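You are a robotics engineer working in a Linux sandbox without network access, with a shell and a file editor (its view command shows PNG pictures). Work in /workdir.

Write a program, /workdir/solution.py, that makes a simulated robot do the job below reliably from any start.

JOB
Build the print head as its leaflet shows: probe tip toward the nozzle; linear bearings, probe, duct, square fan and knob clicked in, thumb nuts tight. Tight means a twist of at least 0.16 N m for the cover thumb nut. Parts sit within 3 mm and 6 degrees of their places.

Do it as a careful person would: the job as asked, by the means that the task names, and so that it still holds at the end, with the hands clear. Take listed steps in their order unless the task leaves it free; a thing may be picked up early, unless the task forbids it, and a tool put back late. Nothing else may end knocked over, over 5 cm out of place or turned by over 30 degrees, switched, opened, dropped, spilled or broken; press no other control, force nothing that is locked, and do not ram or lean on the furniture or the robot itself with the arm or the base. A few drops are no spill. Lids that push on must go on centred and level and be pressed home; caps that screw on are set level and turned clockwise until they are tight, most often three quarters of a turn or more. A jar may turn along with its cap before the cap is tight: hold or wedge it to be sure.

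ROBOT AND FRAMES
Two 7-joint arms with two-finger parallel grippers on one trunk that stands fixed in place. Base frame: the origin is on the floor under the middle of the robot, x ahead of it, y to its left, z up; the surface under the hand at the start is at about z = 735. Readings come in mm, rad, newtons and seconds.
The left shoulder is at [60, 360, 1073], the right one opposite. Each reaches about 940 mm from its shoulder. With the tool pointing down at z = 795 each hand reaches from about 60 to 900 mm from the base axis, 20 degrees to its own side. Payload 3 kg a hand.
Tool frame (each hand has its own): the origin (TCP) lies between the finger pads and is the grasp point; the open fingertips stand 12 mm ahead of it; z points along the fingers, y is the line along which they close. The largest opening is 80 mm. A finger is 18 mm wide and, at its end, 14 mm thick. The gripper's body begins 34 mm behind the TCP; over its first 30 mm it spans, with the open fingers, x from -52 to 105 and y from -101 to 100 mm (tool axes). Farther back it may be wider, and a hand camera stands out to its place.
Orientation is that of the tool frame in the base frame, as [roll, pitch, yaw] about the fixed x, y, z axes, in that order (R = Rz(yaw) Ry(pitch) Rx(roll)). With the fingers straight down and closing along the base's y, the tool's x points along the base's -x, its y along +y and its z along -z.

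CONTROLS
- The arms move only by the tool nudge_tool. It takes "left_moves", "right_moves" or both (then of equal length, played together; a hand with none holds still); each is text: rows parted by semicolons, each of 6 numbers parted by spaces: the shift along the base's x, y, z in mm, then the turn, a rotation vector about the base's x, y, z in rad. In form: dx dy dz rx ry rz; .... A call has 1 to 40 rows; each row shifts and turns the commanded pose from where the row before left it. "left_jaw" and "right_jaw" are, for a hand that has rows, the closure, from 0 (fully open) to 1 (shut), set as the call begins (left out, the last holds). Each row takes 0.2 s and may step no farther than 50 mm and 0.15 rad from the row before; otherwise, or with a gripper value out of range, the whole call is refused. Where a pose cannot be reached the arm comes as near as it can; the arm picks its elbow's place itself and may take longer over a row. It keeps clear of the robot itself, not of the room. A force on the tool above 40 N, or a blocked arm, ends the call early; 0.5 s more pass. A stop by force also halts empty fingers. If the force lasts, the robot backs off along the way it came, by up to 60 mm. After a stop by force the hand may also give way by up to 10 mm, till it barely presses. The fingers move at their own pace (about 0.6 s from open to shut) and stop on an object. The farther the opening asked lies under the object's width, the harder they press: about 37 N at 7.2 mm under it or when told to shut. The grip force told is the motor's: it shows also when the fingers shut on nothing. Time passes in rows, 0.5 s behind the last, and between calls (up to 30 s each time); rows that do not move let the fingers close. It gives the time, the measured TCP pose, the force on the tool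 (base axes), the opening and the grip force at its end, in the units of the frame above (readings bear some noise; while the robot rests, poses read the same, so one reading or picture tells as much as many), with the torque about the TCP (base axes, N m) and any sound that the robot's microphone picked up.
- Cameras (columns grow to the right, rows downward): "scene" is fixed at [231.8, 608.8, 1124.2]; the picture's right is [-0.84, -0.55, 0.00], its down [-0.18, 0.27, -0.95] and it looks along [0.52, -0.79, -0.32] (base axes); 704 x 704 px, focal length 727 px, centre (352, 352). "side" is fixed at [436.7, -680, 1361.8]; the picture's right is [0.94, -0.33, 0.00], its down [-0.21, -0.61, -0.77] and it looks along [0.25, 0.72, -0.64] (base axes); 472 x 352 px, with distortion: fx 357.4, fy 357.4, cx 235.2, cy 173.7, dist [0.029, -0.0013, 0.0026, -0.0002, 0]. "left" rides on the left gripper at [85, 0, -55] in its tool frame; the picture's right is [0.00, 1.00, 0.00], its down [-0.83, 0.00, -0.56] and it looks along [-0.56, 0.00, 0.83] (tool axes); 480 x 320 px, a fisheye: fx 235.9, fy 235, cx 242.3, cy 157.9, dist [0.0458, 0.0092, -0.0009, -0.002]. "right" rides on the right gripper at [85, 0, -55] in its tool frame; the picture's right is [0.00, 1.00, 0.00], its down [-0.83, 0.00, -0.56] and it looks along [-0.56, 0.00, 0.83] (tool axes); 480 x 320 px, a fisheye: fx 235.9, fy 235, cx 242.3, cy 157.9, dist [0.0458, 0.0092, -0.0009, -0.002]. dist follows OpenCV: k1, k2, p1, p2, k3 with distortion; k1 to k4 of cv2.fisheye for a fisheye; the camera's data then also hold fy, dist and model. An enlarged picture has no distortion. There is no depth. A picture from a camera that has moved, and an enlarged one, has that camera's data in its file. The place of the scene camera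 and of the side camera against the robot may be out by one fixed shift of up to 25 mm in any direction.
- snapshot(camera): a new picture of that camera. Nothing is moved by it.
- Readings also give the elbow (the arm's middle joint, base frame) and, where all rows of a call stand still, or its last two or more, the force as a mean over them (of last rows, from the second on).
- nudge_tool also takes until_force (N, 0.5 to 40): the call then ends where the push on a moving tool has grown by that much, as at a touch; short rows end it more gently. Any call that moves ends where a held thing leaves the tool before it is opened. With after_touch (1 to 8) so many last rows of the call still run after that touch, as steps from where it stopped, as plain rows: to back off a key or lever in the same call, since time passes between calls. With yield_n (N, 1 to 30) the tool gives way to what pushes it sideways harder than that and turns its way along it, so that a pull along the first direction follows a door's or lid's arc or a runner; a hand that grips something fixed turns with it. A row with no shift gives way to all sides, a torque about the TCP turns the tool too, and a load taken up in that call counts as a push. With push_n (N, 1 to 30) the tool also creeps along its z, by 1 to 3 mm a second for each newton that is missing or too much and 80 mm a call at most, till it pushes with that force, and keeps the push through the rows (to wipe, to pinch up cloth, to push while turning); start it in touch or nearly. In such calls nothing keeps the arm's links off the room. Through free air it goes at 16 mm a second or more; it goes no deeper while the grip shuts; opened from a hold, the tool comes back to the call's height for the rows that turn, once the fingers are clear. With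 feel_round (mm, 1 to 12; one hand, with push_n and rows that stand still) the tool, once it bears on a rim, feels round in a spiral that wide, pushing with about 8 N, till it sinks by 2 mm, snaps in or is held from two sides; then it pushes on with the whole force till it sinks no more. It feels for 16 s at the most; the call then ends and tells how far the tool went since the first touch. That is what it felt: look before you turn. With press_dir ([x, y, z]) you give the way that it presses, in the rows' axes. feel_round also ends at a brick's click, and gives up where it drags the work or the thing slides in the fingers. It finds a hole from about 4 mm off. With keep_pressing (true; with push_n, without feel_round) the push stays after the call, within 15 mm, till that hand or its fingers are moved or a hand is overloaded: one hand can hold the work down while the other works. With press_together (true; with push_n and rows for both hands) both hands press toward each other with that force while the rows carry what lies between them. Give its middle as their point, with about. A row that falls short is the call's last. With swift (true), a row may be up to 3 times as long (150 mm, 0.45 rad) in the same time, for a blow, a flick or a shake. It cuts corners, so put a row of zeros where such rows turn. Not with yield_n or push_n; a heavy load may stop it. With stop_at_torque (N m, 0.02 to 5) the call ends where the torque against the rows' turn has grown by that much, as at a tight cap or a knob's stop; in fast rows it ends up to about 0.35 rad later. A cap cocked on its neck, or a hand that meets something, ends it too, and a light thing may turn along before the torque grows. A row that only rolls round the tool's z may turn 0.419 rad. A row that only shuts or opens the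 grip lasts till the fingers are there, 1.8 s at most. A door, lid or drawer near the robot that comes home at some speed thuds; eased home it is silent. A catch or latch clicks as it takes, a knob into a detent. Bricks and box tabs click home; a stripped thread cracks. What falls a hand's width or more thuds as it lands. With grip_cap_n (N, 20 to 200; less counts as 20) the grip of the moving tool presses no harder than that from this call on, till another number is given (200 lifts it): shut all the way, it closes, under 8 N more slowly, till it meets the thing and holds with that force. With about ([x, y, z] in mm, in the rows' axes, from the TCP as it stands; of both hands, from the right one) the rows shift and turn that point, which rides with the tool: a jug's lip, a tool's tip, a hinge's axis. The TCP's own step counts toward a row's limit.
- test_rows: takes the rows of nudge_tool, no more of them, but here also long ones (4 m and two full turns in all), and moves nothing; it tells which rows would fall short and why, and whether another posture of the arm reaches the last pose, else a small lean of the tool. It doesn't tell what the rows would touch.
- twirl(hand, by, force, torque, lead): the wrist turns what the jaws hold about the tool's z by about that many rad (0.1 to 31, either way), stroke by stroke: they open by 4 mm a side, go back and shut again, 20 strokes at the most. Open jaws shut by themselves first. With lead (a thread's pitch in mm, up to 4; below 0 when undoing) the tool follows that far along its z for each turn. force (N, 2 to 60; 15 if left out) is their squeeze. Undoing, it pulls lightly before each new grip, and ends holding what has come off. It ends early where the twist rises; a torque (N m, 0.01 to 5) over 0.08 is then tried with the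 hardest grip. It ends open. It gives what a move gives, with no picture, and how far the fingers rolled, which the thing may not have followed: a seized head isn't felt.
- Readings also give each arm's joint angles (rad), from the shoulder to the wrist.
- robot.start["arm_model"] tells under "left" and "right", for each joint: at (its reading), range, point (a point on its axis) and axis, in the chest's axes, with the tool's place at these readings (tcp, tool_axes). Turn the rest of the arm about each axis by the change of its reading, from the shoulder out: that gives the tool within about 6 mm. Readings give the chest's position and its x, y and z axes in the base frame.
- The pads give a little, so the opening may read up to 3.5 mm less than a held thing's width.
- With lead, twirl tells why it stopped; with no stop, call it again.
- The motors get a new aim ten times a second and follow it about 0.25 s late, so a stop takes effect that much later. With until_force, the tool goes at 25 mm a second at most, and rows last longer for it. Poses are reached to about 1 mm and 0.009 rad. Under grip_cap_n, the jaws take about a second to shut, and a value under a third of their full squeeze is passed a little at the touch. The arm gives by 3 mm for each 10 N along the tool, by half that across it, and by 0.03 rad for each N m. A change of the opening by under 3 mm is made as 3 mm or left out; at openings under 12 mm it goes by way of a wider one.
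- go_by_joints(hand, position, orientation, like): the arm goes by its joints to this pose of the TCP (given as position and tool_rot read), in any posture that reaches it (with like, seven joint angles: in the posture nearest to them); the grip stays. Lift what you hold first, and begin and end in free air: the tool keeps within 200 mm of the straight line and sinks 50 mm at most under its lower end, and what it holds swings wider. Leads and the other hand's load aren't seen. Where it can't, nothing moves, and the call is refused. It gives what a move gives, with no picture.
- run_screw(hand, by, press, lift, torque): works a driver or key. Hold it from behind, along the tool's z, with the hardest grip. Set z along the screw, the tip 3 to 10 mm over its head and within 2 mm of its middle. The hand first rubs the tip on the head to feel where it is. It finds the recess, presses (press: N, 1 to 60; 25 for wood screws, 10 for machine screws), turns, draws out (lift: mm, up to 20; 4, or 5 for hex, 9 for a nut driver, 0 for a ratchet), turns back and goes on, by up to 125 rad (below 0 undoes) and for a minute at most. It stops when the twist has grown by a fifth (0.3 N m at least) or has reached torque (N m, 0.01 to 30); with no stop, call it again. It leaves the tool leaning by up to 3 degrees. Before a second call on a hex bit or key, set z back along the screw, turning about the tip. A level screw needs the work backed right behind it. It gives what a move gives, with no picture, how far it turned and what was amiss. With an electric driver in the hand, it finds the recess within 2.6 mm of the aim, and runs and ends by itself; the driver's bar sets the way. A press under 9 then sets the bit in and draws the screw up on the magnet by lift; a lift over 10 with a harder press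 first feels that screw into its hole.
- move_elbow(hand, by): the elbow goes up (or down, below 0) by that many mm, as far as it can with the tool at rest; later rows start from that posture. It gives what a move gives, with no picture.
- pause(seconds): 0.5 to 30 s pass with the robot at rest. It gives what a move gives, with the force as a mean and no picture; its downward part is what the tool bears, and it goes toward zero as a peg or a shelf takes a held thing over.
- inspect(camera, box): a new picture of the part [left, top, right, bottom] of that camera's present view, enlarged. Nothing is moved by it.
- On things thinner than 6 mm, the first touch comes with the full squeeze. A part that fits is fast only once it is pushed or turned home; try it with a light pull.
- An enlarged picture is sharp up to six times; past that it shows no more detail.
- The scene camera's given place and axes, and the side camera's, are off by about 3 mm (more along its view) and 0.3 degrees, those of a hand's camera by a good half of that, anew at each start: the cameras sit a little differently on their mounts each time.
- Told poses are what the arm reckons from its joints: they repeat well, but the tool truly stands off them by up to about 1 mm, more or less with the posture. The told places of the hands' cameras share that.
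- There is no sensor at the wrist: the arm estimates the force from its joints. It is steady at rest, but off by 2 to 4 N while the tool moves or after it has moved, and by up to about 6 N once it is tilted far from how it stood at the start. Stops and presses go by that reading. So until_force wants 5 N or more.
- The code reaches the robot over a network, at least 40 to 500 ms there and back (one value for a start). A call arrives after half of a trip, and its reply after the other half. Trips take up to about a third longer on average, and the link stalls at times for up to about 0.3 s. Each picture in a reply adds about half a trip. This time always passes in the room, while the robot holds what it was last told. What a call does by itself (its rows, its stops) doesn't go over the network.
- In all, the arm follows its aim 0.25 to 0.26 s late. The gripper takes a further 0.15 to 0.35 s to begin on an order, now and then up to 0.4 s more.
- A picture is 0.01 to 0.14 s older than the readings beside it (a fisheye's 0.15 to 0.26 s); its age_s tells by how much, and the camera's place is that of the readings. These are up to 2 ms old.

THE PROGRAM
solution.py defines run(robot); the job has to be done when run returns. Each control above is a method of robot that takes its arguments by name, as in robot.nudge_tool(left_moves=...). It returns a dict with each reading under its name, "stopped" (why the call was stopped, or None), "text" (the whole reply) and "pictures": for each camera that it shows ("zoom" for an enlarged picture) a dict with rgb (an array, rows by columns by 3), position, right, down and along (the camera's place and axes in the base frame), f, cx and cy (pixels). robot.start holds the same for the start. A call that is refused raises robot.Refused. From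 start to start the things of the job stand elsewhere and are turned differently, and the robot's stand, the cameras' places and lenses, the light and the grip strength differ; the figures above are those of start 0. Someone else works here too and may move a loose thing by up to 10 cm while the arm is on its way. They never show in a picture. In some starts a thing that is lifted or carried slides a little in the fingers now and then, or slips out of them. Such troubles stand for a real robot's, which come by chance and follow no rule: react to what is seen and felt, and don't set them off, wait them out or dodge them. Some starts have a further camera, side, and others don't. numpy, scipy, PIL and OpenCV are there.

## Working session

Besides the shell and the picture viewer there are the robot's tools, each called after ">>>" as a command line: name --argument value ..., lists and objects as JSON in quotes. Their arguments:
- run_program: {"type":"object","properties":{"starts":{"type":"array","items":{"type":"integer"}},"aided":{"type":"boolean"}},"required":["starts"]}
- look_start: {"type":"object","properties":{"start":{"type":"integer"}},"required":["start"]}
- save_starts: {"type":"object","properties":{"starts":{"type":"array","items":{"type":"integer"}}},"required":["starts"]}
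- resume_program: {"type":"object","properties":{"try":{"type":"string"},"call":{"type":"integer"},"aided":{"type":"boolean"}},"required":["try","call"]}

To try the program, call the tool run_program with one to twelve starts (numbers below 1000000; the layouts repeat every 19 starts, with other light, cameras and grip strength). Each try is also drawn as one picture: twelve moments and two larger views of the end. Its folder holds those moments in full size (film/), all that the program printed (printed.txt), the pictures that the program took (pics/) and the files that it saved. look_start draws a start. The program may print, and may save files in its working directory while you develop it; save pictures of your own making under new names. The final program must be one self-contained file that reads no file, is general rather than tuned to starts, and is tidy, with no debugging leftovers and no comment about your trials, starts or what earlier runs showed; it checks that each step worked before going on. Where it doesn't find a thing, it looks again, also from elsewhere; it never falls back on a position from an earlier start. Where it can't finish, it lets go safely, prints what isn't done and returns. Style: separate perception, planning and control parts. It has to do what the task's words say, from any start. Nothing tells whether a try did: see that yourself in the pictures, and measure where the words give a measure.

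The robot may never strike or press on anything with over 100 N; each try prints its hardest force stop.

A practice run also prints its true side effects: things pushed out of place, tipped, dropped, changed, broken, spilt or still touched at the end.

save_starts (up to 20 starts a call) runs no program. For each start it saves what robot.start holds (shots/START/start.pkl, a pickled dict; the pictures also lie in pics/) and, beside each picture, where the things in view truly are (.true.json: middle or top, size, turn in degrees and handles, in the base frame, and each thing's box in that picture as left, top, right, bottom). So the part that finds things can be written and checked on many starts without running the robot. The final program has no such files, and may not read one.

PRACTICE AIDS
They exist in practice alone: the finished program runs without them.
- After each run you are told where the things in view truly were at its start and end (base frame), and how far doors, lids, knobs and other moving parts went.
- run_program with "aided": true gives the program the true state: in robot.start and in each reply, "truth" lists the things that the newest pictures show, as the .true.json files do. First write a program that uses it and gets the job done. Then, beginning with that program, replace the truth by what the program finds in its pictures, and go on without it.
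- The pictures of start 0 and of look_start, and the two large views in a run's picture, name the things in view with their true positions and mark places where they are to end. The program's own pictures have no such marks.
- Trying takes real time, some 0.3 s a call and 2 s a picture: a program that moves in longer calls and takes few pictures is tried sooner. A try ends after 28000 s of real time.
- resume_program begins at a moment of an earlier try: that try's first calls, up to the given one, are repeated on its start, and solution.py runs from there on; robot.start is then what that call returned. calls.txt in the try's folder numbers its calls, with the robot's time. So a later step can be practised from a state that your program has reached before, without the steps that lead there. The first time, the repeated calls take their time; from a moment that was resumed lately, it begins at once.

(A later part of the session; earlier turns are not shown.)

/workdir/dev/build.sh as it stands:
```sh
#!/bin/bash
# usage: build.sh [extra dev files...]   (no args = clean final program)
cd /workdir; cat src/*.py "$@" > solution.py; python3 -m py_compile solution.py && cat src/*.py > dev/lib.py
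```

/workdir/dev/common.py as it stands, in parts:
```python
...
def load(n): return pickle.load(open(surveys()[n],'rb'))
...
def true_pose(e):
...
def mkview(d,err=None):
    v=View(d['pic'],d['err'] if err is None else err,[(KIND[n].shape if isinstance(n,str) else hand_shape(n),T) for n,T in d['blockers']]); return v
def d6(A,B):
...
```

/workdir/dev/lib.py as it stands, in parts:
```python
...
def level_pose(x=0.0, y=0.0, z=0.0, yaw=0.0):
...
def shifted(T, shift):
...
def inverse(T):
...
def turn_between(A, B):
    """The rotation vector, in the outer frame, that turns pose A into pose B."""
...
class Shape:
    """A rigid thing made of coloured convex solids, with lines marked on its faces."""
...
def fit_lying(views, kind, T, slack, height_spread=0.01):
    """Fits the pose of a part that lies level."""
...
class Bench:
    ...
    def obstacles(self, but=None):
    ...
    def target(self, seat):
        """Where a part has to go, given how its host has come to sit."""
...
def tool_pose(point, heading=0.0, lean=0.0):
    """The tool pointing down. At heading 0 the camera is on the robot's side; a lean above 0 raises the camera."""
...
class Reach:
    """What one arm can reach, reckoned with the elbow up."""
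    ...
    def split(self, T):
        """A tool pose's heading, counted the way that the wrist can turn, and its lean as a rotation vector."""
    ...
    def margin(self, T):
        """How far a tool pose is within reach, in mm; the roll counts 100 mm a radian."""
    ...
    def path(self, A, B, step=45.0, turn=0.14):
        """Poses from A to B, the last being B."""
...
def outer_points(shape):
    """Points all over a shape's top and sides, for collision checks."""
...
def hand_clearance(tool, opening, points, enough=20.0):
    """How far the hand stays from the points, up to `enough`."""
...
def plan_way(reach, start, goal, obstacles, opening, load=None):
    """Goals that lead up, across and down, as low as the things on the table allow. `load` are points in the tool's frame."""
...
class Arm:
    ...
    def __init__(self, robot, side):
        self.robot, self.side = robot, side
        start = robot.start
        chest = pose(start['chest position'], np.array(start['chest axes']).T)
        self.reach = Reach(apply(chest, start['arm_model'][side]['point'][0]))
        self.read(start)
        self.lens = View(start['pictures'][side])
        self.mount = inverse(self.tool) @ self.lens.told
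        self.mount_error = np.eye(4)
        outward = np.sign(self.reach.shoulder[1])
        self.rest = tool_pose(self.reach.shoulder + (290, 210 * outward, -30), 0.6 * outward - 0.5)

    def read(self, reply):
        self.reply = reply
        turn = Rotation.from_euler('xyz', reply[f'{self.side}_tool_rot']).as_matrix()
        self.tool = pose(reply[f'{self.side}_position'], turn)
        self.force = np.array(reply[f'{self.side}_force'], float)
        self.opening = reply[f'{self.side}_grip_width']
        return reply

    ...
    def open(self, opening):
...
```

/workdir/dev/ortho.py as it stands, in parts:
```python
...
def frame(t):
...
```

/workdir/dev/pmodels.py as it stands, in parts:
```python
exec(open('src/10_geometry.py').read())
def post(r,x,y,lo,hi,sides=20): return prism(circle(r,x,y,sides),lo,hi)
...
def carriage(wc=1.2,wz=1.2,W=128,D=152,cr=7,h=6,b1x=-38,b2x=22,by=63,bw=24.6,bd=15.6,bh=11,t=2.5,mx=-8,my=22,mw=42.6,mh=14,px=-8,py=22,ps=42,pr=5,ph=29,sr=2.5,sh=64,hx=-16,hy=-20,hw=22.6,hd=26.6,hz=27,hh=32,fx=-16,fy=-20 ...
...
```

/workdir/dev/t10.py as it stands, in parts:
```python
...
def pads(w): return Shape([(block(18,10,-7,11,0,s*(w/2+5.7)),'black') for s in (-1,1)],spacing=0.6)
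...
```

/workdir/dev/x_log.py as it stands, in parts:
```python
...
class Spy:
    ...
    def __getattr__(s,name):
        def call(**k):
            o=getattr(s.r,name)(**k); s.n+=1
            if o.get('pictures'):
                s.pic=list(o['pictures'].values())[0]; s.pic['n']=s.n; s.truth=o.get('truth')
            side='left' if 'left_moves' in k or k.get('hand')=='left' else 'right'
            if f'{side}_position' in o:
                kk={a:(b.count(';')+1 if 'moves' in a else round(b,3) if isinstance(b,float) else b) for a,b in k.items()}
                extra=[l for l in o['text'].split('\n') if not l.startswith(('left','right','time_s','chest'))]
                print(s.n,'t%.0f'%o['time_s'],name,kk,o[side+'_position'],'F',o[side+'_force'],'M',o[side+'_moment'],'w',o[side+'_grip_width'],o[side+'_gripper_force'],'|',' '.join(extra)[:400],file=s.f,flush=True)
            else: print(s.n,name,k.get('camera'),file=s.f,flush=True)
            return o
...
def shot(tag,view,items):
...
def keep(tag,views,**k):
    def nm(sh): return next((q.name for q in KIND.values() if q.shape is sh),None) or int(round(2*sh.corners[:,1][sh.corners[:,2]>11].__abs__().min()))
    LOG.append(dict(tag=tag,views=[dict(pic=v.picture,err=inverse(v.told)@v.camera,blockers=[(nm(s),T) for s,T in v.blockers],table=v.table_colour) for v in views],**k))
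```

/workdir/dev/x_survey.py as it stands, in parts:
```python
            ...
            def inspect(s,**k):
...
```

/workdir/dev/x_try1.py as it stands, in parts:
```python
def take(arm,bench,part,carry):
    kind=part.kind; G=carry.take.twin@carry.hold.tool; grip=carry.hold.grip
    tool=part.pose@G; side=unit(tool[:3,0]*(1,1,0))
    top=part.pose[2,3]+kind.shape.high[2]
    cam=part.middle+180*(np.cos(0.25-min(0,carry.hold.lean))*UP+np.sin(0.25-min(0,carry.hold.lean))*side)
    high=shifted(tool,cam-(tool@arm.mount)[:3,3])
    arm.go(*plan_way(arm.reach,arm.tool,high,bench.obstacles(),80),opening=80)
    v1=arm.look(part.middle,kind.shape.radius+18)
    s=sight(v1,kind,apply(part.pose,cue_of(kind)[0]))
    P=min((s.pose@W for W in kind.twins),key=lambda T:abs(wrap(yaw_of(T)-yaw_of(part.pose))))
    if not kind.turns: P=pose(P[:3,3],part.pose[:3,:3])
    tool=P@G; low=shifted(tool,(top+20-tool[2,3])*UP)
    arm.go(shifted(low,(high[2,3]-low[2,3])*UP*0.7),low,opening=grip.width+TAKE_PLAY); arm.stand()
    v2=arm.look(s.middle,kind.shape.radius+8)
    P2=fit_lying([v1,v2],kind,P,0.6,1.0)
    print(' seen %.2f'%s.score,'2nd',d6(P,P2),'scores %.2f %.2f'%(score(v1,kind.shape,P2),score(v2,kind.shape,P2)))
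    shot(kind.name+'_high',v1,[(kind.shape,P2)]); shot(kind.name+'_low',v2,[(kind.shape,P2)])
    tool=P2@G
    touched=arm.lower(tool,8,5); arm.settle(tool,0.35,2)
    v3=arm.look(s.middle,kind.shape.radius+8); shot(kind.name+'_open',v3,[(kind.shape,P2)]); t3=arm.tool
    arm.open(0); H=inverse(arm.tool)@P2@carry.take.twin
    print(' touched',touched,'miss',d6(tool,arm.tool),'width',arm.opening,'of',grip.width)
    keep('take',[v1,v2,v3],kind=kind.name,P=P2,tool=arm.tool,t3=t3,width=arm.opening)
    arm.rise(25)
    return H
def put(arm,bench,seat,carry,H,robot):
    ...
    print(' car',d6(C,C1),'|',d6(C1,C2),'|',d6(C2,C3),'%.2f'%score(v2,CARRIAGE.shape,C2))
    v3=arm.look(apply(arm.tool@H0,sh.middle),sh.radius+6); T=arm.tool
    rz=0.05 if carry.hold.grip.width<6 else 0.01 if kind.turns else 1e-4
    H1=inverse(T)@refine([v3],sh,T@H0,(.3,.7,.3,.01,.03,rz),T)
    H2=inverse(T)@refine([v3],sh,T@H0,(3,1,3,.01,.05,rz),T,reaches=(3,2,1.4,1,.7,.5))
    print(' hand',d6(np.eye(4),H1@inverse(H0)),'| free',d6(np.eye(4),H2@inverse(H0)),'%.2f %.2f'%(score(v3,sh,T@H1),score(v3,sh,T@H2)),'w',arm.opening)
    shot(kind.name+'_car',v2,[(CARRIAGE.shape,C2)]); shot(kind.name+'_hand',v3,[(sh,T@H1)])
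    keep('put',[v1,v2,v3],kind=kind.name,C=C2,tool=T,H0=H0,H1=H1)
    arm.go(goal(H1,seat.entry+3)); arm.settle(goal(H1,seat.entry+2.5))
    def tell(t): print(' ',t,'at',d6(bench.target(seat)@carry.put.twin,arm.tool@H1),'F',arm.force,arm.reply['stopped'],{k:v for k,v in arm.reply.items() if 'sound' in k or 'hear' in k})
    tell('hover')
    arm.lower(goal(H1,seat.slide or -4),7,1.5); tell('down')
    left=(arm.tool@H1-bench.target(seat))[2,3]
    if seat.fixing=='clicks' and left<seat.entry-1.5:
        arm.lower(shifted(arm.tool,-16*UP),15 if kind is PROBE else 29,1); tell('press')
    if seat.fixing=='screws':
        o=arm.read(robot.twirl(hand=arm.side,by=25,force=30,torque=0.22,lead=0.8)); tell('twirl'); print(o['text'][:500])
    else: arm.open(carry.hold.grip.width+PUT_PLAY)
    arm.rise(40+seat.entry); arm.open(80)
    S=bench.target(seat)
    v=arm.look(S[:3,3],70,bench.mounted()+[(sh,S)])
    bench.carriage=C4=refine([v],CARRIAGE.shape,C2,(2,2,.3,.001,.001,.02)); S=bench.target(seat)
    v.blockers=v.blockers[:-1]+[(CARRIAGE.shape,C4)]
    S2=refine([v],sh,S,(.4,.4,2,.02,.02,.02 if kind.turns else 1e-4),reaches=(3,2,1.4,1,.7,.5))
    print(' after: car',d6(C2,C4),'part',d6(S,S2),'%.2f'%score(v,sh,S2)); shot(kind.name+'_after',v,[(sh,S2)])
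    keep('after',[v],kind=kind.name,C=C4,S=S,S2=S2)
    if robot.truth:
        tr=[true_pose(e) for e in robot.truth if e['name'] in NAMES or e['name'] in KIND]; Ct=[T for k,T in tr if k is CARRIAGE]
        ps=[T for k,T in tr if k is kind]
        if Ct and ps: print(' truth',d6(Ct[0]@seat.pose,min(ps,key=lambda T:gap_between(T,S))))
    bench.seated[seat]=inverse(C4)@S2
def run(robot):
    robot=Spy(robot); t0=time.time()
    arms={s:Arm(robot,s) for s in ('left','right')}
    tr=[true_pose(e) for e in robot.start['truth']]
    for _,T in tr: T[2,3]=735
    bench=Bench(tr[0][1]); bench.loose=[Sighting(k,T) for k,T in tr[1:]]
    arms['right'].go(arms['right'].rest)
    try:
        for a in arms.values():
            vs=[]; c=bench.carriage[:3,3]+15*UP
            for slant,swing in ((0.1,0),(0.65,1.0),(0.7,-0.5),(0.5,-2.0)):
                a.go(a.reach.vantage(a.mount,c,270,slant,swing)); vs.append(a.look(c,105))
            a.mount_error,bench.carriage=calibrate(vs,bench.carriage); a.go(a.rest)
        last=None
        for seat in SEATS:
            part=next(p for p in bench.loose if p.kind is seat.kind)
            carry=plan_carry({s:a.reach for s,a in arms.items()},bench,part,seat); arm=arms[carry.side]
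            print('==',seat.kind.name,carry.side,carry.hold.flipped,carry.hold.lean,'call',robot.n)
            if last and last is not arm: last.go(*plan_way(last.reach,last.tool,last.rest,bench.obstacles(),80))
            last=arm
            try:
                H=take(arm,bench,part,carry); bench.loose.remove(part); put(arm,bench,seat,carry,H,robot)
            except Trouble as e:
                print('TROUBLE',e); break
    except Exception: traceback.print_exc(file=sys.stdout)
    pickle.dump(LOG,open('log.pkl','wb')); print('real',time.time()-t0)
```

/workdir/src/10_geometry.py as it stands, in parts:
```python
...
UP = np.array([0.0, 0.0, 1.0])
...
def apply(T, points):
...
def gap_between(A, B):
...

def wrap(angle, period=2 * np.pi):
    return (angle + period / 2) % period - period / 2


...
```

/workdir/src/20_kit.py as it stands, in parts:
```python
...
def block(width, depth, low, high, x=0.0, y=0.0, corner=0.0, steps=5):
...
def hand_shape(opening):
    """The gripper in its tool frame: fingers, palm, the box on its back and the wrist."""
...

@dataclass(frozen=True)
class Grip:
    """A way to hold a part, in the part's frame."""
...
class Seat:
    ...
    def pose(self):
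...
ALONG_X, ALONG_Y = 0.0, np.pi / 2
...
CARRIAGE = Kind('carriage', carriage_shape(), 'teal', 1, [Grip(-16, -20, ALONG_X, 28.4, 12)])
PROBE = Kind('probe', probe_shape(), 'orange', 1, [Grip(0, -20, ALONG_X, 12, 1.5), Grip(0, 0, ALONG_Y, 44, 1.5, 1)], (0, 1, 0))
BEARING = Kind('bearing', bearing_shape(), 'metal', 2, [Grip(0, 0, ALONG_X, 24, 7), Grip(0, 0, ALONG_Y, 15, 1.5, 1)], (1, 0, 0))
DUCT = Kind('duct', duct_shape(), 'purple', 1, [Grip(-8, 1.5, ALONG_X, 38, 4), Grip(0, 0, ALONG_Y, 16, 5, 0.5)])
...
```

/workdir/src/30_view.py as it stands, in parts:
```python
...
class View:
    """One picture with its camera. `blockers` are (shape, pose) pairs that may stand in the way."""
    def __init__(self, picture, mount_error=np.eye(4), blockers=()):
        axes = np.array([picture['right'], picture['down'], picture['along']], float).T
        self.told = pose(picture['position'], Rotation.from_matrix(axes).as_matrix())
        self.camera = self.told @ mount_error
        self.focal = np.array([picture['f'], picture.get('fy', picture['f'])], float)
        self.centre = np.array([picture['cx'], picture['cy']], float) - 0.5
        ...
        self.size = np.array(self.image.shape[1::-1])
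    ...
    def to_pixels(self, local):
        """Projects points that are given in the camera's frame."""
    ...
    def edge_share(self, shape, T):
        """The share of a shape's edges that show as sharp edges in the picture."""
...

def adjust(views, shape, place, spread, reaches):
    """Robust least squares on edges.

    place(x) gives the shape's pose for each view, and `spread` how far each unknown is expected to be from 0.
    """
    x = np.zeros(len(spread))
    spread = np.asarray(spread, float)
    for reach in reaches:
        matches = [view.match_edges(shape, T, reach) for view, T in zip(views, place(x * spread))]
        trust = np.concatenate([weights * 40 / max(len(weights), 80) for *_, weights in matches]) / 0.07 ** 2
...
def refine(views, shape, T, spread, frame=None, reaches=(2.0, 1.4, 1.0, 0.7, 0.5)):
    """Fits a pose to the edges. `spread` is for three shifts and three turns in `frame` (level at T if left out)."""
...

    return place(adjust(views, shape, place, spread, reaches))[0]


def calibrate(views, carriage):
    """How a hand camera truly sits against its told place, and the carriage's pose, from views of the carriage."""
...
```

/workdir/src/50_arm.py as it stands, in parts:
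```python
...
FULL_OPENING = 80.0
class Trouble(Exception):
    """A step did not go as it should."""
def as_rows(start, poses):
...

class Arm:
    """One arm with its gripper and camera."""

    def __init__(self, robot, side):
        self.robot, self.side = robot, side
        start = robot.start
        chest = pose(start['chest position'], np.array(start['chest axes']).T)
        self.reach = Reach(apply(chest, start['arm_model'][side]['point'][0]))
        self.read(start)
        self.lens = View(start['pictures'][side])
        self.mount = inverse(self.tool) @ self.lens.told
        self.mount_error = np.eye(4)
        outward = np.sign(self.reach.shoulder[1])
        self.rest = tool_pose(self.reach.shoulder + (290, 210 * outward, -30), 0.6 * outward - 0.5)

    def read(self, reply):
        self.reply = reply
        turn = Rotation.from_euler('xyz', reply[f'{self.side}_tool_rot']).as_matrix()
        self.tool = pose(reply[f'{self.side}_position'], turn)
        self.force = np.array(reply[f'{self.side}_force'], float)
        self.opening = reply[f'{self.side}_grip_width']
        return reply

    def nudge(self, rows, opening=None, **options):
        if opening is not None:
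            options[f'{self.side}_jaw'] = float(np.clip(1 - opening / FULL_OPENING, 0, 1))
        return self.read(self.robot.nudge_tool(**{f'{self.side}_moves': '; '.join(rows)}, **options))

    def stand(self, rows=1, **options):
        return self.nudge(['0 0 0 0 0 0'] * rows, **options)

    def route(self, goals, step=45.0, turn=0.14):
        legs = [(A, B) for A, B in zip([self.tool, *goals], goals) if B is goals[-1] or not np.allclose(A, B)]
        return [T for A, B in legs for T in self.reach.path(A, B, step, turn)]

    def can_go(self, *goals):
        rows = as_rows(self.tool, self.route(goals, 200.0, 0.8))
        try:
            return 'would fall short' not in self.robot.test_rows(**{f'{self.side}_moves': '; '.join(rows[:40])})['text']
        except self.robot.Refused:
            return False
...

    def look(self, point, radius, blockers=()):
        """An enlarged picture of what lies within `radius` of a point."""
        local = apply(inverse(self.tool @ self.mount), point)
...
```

```bash
cd /workdir; python3 - <<'EOF'
s=open('src/20_kit.py').read()
s=s.replace('''@dataclass(frozen=True)
class Grip''','''def pads_shape(opening):
    """The two faces of each finger pad that the hand's camera sees, in the tool frame."""
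    faces = []
    for side in (-1, 1):
        faces += [block(0.02, 9.4, -4.85, 10, 9, side * (opening + 9.4) / 2), block(18, 8.1, -4.85, -4.83, 0, side * (opening + 8.1) / 2)]
    return Shape([(s, 'black') for s in faces], spacing=0.6)


@dataclass(frozen=True)
class Grip''')
open('src/20_kit.py','w').write(s)
s=open('src/30_view.py').read()
s=s.replace('''def adjust(views, shape, place, spread, reaches):
    """Robust least squares on edges.

    place(x) gives the shape's pose for each view,''','''def adjust(views, shapes, place, spread, reaches, guess=0.0):
    """Robust least squares on edges, with one shape for each view.

    place(x) gives each shape's pose,''')
s=s.replace("""    x = np.zeros(len(spread))
    spread = np.asarray(spread, float)
""","""    spread = np.asarray(spread, float)
    x = guess / spread
""").replace("for view, T in zip(views, place(x * spread))]","for view, shape, T in zip(views, shapes, place(x * spread))]")
s=s.replace("adjust(views, shape, place, spread, reaches))[0]","adjust(views, [shape] * len(views), place, spread, reaches))[0]")
s=s[:s.index("def calibrate")]+'''def calibrate(views, carriage, pad_view, tool, opening):
    """How a hand camera truly sits against its told place, and the carriage's pose.

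    It takes views of the carriage from several sides and one of the hand's own pads.
    """
    def place(x):
        error = pose(x[4:7], x[7:10])
        things = [shifted(carriage @ level_pose(*x[:4]), sag) for sag in x[16:].reshape(-1, 3)] + [tool @ pose(x[10:13], x[13:16])]
        return [view.camera @ inverse(view.told @ error) @ T for view, T in zip(views + [pad_view], things)]

    spread = [5, 5, 0.7, 0.05, 2, 2, 4] + [0.005] * 3 + [0.05] * 3 + [0.001] * 3 + [0.25] * 3 * len(views)
    shapes = [CARRIAGE.shape] * len(views) + [pads_shape(opening)]
    x = adjust(views, shapes, place, spread, (6, 5, 4, 3, 2, 1.4))
    x = adjust(views + [pad_view], shapes, place, spread, (3, 2.5, 2, 1.4, 1.0, 0.7), x)
    return pose(x[4:7], x[7:10]), carriage @ level_pose(*x[:4])


'''
open('src/30_view.py','w').write(s)
EOF
dev/build.sh dev/x_move.py; cd dev; cat > t1.py <<'EOF'
from common import *
from multiprocessing import Pool
def job(n):
    D=load(n); _,C=true_pose(D['truth'][0]); C[2,3]=735; out=[]
    for s in ('left','right'):
        vs=[View(q['pic'],blockers=[(hand_shape(80),q['tool'])]) for q in D['cal'][s]]; st=D['start']
        tool=pose(st[s+'_position'],Rotation.from_euler('xyz',st[s+'_tool_rot']).as_matrix()); pv=View(st['pictures'][s])
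        far=View(st['pictures'][s]); far.image=far.image*0
        E0,T0=calibrate(vs,C,far,tool,80); E,T=calibrate(vs,C,pv,tool,st[s+'_grip_width'])
        P=refine([View(st['pictures'][s],E0)],pads_shape(80),tool,(2,2,2,.003,.003,.003),tool,(3,2.5,2,1.4,1,.7))
        out.append(np.r_[(inverse(tool)@P)[:3,3],(T0-C)[:3,3],(T-C)[:3,3],E0[:3,3],E[:3,3],np.degrees(turn_between(np.eye(4),E)),View(st['pictures'][s],E).edge_share(pads_shape(80),tool)])
    return out
R=np.array(Pool(2).map(job,range(19))); A=R.reshape(38,-1)
print('pad-off | car far | car joint | E far | E joint | rot'); print(A.mean(0)); print(A.std(0)); print(A[:,-1].min())
print('left-right',(R[:,0]-R[:,1])[:,3:9].std(0),(R[:,0]-R[:,1])[:,3:9].mean(0))
EOF
python3 t1.py
```

```text
pad-off | car far | car joint | E far | E joint | rot
[ 0.15 -0.09 -0.35  0.11 -0.14  0.07  0.13 -0.15 -0.27  0.06 -0.26  0.86  0.19 -0.31  1.19 -0.03 -0.08  0.03  0.97]
[0.71 0.72 0.89 0.74 0.94 0.79 0.63 0.84 0.43 0.83 1.09 1.79 1.16 1.35 1.94 0.15 0.18 0.14 0.02]
0.8821635246276855
left-right [0.61 0.79 1.   0.45 0.66 0.58] [-0.09  0.14 -0.77 -0.02  0.12 -0.08]
```

```bash
cd /workdir; python3 - <<'EOF'
s=open('src/20_kit.py').read()
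s=s.replace("9.4, -4.85, 10, 9,","9.4, -5.15, 9.7, 9,").replace("-4.85, -4.83","-5.15, -5.13").replace("Grip(0, 0, ALONG_X, 24, 7)","Grip(0, 0, ALONG_X, 24, 7.5)")
open('src/20_kit.py','w').write(s)
s=open('src/10_geometry.py').read()
s=s.replace('''def wrap(''','''def blend(A, B, share):
    return pose((A + share * (B - A))[:3, 3], share * turn_between(A, B)) @ pose(turn=A[:3, :3])


def wrap(''')
open('src/10_geometry.py','w').write(s)
s=open('src/50_arm.py').read()
s=s[:s.index("class Arm:")]+'''class Arm:
    """One arm with its gripper and camera.

    `tool` is the measured pose and `aim` the commanded one, round which the measured pose scatters.
    """

    def __init__(self, robot, side):
        self.robot, self.side = robot, side
        start = robot.start
        chest = pose(start['chest position'], np.array(start['chest axes']).T)
        self.reach = Reach(apply(chest, start['arm_model'][side]['point'][0]))
        self.sounds = []
        self.read(start)
        self.lens = View(start['pictures'][side])
        self.mount = inverse(self.tool) @ self.lens.told
        self.mount_error = np.eye(4)
        outward = np.sign(self.reach.shoulder[1])
        self.rest = tool_pose(self.reach.shoulder + (290, 210 * outward, -30), 0.6 * outward - 0.5)

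    def read(self, reply, aim=None):
        self.reply = reply
        turn = Rotation.from_euler('xyz', reply[f'{self.side}_tool_rot']).as_matrix()
        self.aim = self.tool = pose(reply[f'{self.side}_position'], turn)
        if aim is not None and gap_between(aim, self.tool) < 2.5 and np.linalg.norm(turn_between(aim, self.tool)) < 0.03:
            self.aim = blend(aim, self.tool, 0.1)
        self.force = np.array(reply[f'{self.side}_force'], float)
        self.opening = reply[f'{self.side}_grip_width']
        if reply.get('heard'):
            self.sounds.append(reply['heard'])
        return reply

    def nudge(self, poses, opening=None, **options):
        if opening is not None:
            options[f'{self.side}_jaw'] = float(np.clip(1 - opening / FULL_OPENING, 0, 1))
        options[f'{self.side}_moves'] = '; '.join(as_rows(self.aim, poses))
        return self.read(self.robot.nudge_tool(**options), poses[-1])

    def route(self, goals, step=45.0, turn=0.14):
        legs = [(A, B) for A, B in zip([self.aim, *goals], goals) if B is goals[-1] or not np.allclose(A, B)]
        return [T for A, B in legs for T in self.reach.path(A, B, step, turn)]

    def can_go(self, *goals):
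        rows = as_rows(self.aim, self.route(goals, 200.0, 0.8))
        try:
            return 'would fall short' not in self.robot.test_rows(**{f'{self.side}_moves': '; '.join(rows[:40])})['text']
        except self.robot.Refused:
            return False

    def go(self, *goals, step=45.0, opening=None):
        """Moves through free air by way of the goals."""
        poses = self.route(goals, step)
        for first in range(0, len(poses), 40):
            leg = poses[first:first + 40]
            reply = self.nudge(leg, opening)
            if reply['stopped']:
                raise Trouble(f"the {self.side} hand was stopped: {reply['stopped']}")
            if gap_between(self.tool, leg[-1]) > 4 or np.linalg.norm(turn_between(self.tool, leg[-1])) > 0.05:
                raise Trouble(f'the {self.side} hand fell short')

    def settle(self, goal, within=0.3, tries=3):
        """Comes down on the goal, and again till the tool is centred on it."""
        for _ in range(tries):
            self.go(shifted(goal, 7 * UP), goal, step=4.0)
            miss = (self.tool - goal)[:3, 3]
            self.aim = blend(self.aim, self.tool, 0.6)
            if np.hypot(miss[0], miss[1]) < within and np.linalg.norm(turn_between(self.tool, goal)) < 0.007:
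                break

    def lower(self, goal, force, step=3.0):
        """Goes down to the goal unless the push grows by `force` first. Tells whether it touched."""
        over = shifted(goal, max(0.0, self.aim[2, 3] - goal[2, 3] - 0.5) * UP)
        step = max(step, gap_between(over, goal) / 36)
        touched = bool(self.nudge([over] + self.reach.path(over, goal, step), until_force=force)['stopped'])
        if touched:
            self.aim = shifted(goal, (self.tool - goal)[2, 3] * UP)
        return touched

    def rise(self, by, step=15.0):
        self.go(shifted(self.aim, by * UP), step=step)

    def open(self, opening):
        self.nudge([self.aim], opening)

    def look(self, point, radius, blockers=()):
        """An enlarged picture of what lies within `radius` of a point."""
        local = apply(inverse(self.tool @ self.mount), point)
        size = self.lens.size
        half = min(max(radius * self.lens.focal[0] / np.linalg.norm(local), size[0] / 12), size[1] / 2)
        middle = np.clip(self.lens.to_pixels(local), half, size - half)
        box = [int(round(v)) for v in (*(middle - half), *(middle + half))]
        picture = self.robot.inspect(camera=self.side, box=box)['pictures']['zoom']
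        return View(picture, self.mount_error, [(hand_shape(round(self.opening)), self.tool), *blockers], self.tool @ self.mount)


'''
open('src/50_arm.py','w').write(s)
s=open('src/30_view.py').read()
s=s.replace("blockers=()):\n        axes","blockers=(), told=None):\n        axes").replace("Rotation.from_matrix(axes).as_matrix())\n","Rotation.from_matrix(axes).as_matrix()) if told is None else told\n")
open('src/30_view.py','w').write(s)
s=open('dev/x_log.py').read()
s=s.replace("err=inverse(v.told)@v.camera,","err=inverse(v.told)@v.camera,told=v.told,").replace("' '.join(extra)[:400]","' '.join(extra).replace(': the force on the tool changed by as much as was asked; the commanded pose now lies on the row\\'s line, as far along as the tool got','')[:400]")
open('dev/x_log.py','w').write(s)
s=open('dev/common.py').read()
s=s.replace("for n,T in d['blockers']]);","for n,T in d['blockers']],d.get('told'));")
open('dev/common.py','w').write(s)
s=open('dev/x_try1.py').read()
s=s.replace("; arm.stand()","; arm.settle(low,1,1)").replace("fit_lying([v1,v2],kind,P,0.6,1.0)","fit_lying([v1,v2],kind,P,0.6,0.05 if kind.axis else 1.0)").replace("; arm.settle(tool,0.35,2)","")
s=s.replace("plan_way(arm.reach,arm.tool","plan_way(arm.reach,arm.aim").replace("plan_way(last.reach,last.tool","plan_way(last.reach,last.aim")
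s=s.replace("    v3=arm.look(s.middle,kind.shape.radius+8); shot(kind.name+'_open',v3,[(kind.shape,P2)]); t3=arm.tool\n","").replace("[v1,v2,v3],kind=kind.name,P=P2,tool=arm.tool,t3=t3","[v1,v2],kind=kind.name,P=P2,tool=arm.tool")
s=s.replace("arm.go(goal(H1,seat.entry+3)); arm.settle","arm.sounds=[]; arm.settle").replace("arm.reply['stopped'],{k:v for k,v in arm.reply.items() if 'sound' in k or 'hear' in k})","bool(arm.reply['stopped']),arm.sounds)")
s=s.replace("arm.lower(goal(H1,seat.slide or -4),7,1.5)","arm.lower(goal(H1,2 if kind is PROBE else seat.slide or -6),12,1.5)")
s=s.replace("if seat.fixing=='clicks' and left<seat.entry-1.5:","if seat.fixing=='clicks' and left<seat.entry-1.5 and kind is not PROBE and not arm.sounds:").replace("15 if kind is PROBE else 29","30")
s=s.replace("    arm.rise(40+seat.entry); arm.open(80)\n","""    if seat.fixing=='clicks' and not arm.sounds:
        top=15 if kind is DUCT else sh.high[2]; arm.rise(top+8); arm.open(0)
        S=bench.target(seat); ob=np.r_[bench.obstacles(),apply(S,outer_points(sh))]; ob=ob[ob[:,2]>S[2,3]+top+1]
        c=[tool_pose(S[:3,3]+(top+12)*UP,h) for h in np.arange(0,6.28,0.1)]
        P=max(c,key=lambda T:hand_clearance(T,0,ob,4)+min(0,arm.reach.margin(T)-5)-abs(arm.reach.split(T)[0]-arm.reach.split(arm.aim)[0]))
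        arm.go(*plan_way(arm.reach,arm.aim,shifted(P,8*UP),ob,0)); arm.lower(shifted(P,-12*UP),30,1); print('  pressed',(arm.tool-P)[:3,3],arm.sounds)
    arm.rise(40+seat.entry); arm.open(80)
""")
s=s.replace("a.mount_error,bench.carriage=calibrate(vs,bench.carriage); a.go(a.rest)","pv=a.look(a.tool[:3,3],58); pv.blockers=[]; a.mount_error,bench.carriage=calibrate(vs,bench.carriage,pv,a.tool,a.opening); a.go(a.rest); print('cal',d6(np.eye(4),a.mount_error),bench.carriage[:3,3],a.opening)")
s=s.replace("bench.seated[seat]=inverse(C4)@S2","Q=inverse(C4)@S2; bench.seated[seat]=pose((*Q[:2,3],seat.place[2]))")
open('dev/x_try1.py','w').write(s)
EOF
dev/build.sh dev/x_log.py dev/x_try1.py
```

```text
(no output)
```

>>> run_program --starts '[14]' --aided true

```text
start 14: the program ran to its end; ended at 74 s after 44 calls; force stops 0; side effects: none; picture: runs/012_start14/film.png
truly, at the start (base frame, mm): head carriage middle [553.0, -1.0, 767.0], turned 85.0 degrees; extruder motor middle [515.0, 274.0, 763.0], turned -41.0 degrees; extruder body middle [621.0, 179.0, 744.0], turned 11.0 degrees; drive gear middle [347.0, 142.0, 742.0], turned 32.0 degrees; idler wheel middle [480.0, 154.0, 740.0], turned 11.0 degrees; extruder cover middle [377.0, 248.0, 738.0], turned 119.0 degrees; hot end middle [641.0, -149.0, 743.0], turned -20.0 degrees; round blower middle [563.0, -296.0, 742.0], turned 146.0 degrees; cover thumb nut middle [532.0, 123.0, 741.0], turned -81.0 degrees; cover thumb nut middle [435.0, -142.0, 741.0], turned -179.0 degrees; feed knob middle [494.0, -128.0, 740.0], turned -161.0 degrees; square fan middle [414.0, 97.0, 740.0], turned -163.0 degrees; air duct middle [424.0, -28.0, 746.0], turned -126.0 degrees; bed probe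 middle [683.0, -270.0, 741.0], turned -43.0 degrees; linear bearing middle [402.0, 26.0, 742.0], turned -70.0 degrees; linear bearing middle [497.0, -172.0, 742.0], turned 16.0 degrees
truly, at the end (base frame, mm): head carriage middle [555.0, 0.0, 767.0], turned 85.0 degrees; extruder motor middle [515.0, 274.0, 763.0], turned -41.0 degrees; extruder body middle [621.0, 179.0, 744.0], turned 11.0 degrees; drive gear middle [347.0, 142.0, 742.0], turned 32.0 degrees; idler wheel middle [480.0, 154.0, 740.0], turned 11.0 degrees; extruder cover middle [377.0, 248.0, 738.0], turned 119.0 degrees; hot end middle [641.0, -149.0, 743.0], turned -20.0 degrees; round blower middle [563.0, -296.0, 742.0], turned 146.0 degrees; cover thumb nut middle [532.0, 123.0, 741.0], turned -81.0 degrees; cover thumb nut middle [435.0, -142.0, 741.0], turned -179.0 degrees; feed knob middle [494.0, -128.0, 740.0], turned -161.0 degrees; square fan middle [414.0, 97.0, 740.0], turned -163.0 degrees; air duct middle [424.0, -28.0, 746.0], turned -126.0 degrees; bed probe middle [586.0, -54.0, 755.0], turned 85.0 degrees; linear bearing middle [402.0, 26.0, 742.0], turned -70.0 degrees; linear bearing middle [497.0, -172.0, 742.0], turned 16.0 degrees
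cal [-0.33  0.53 -3.88] [-0.3 -0.1  0.2] [552.49  -2.4  735.25] 80.0
cal [-0.72 -0.02  3.48] [-0.1  0.  -0.2] [553.4   -1.09 734.7 ] 80.0
== probe right False 0.0 call 21
 seen 0.88 2nd [ 0.05 -0.01 -0.11] [ 0.  0. -0.] scores 0.89 0.79
 touched False miss [-0.33 -0.51  0.09] [-0.1 -0.2  0.2] width 11.2 of 12
 car [0.49 0.52 0.38] [-0.   0.   0.2] | [-0.08 -0.47  0.05] [-0.2 -0.1 -0.1] | [-0.01 -0.39 -0.19] [ 0.1  0.  -0.1] 0.82
 hand [ 0.86 -0.07 -0.03] [-0.   0.1  0.7] | free [ 1.1  -0.13 -0.15] [-0.2  0.7  0.8] 0.79 0.78 w 11.2
  hover at [-0.2   0.25 10.33] [0.3 0.2 0.3] F [-1.8  0.1 -0.3] False []
  down at [0.1 0.1 2.6] [-0.  -0.1 -0.1] F [-2.2 -1.1  1.1] False []
  pressed [ 1.15  1.01 -0.15] ['snap']
TROUBLE the right hand fell short
real 62.15787625312805
```

```bash
cd /workdir && tail -n 12 runs/012_start14/calls2.txt | cut -c1-600
```

```text
33 inspect right
34 inspect right
35 t58 nudge_tool {'right_moves': 4} [605.3, -56.6, 772.6] F [-0.5, 0.1, 0.7] M [0.26, 0.1, 0.07] w 11.2 37.8 | 
36 t59 nudge_tool {'right_moves': 4} [605.7, -57.1, 773.1] F [-2.6, -0.3, 0.0] M [0.41, -0.26, -0.04] w 11.2 38.0 | 
37 t60 nudge_tool {'right_moves': 4} [605.5, -56.6, 772.7] F [-1.8, 0.1, -0.3] M [0.15, -0.05, 0.21] w 11.2 38.0 | 
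38 t62 nudge_tool {'until_force': 12, 'right_moves': 7} [605.6, -56.5, 765.1] F [-2.2, -1.1, 1.1] M [0.44, 0.01, 0.09] w 11.2 37.8 | 
39 t63 nudge_tool {'right_jaw': 0.8, 'right_moves': 1} [605.6, -56.5, 765.2] F [-2.1, -1.2, 1.4] M [0.45, 0.01, 0.08] w 16.2 0.1 | 
40 t64 nudge_tool {'right_moves': 2} [605.2, -56.7, 784.2] F [-1.9, -0.8, 0.6] M [0.35, -0.04, 0.09] w 16.2 0.1 | 
41 t66 nudge_tool {'right_jaw': 1.0, 'right_moves': 1} [605.2, -56.7, 784.6] F [-1.2, -1.3, 0.7] M [0.4, 0.03, 0.11] w 0.0 28.3 | 
42 t68 nudge_tool {'right_moves': 10} [584.5, -55.6, 781.7] F [-2.3, -2.2, -0.8] M [0.58, -0.15, 0.22] w 0.0 28.3 | 
43 t73 nudge_tool {'until_force': 30, 'right_moves': 21} [585.8, -53.7, 772.9] F [-9.9, -5.1, 27.1] M [0.28, -0.18, 0.24] w 0.0 28.4 | heard: snap
44 t74 nudge_tool {'right_moves': 4} [584.3, -54.7, 808.6] F [-2.3, -0.2, 0.6] M [0.09, 0.03, 0.08] w 0.0 27.9 | 
```

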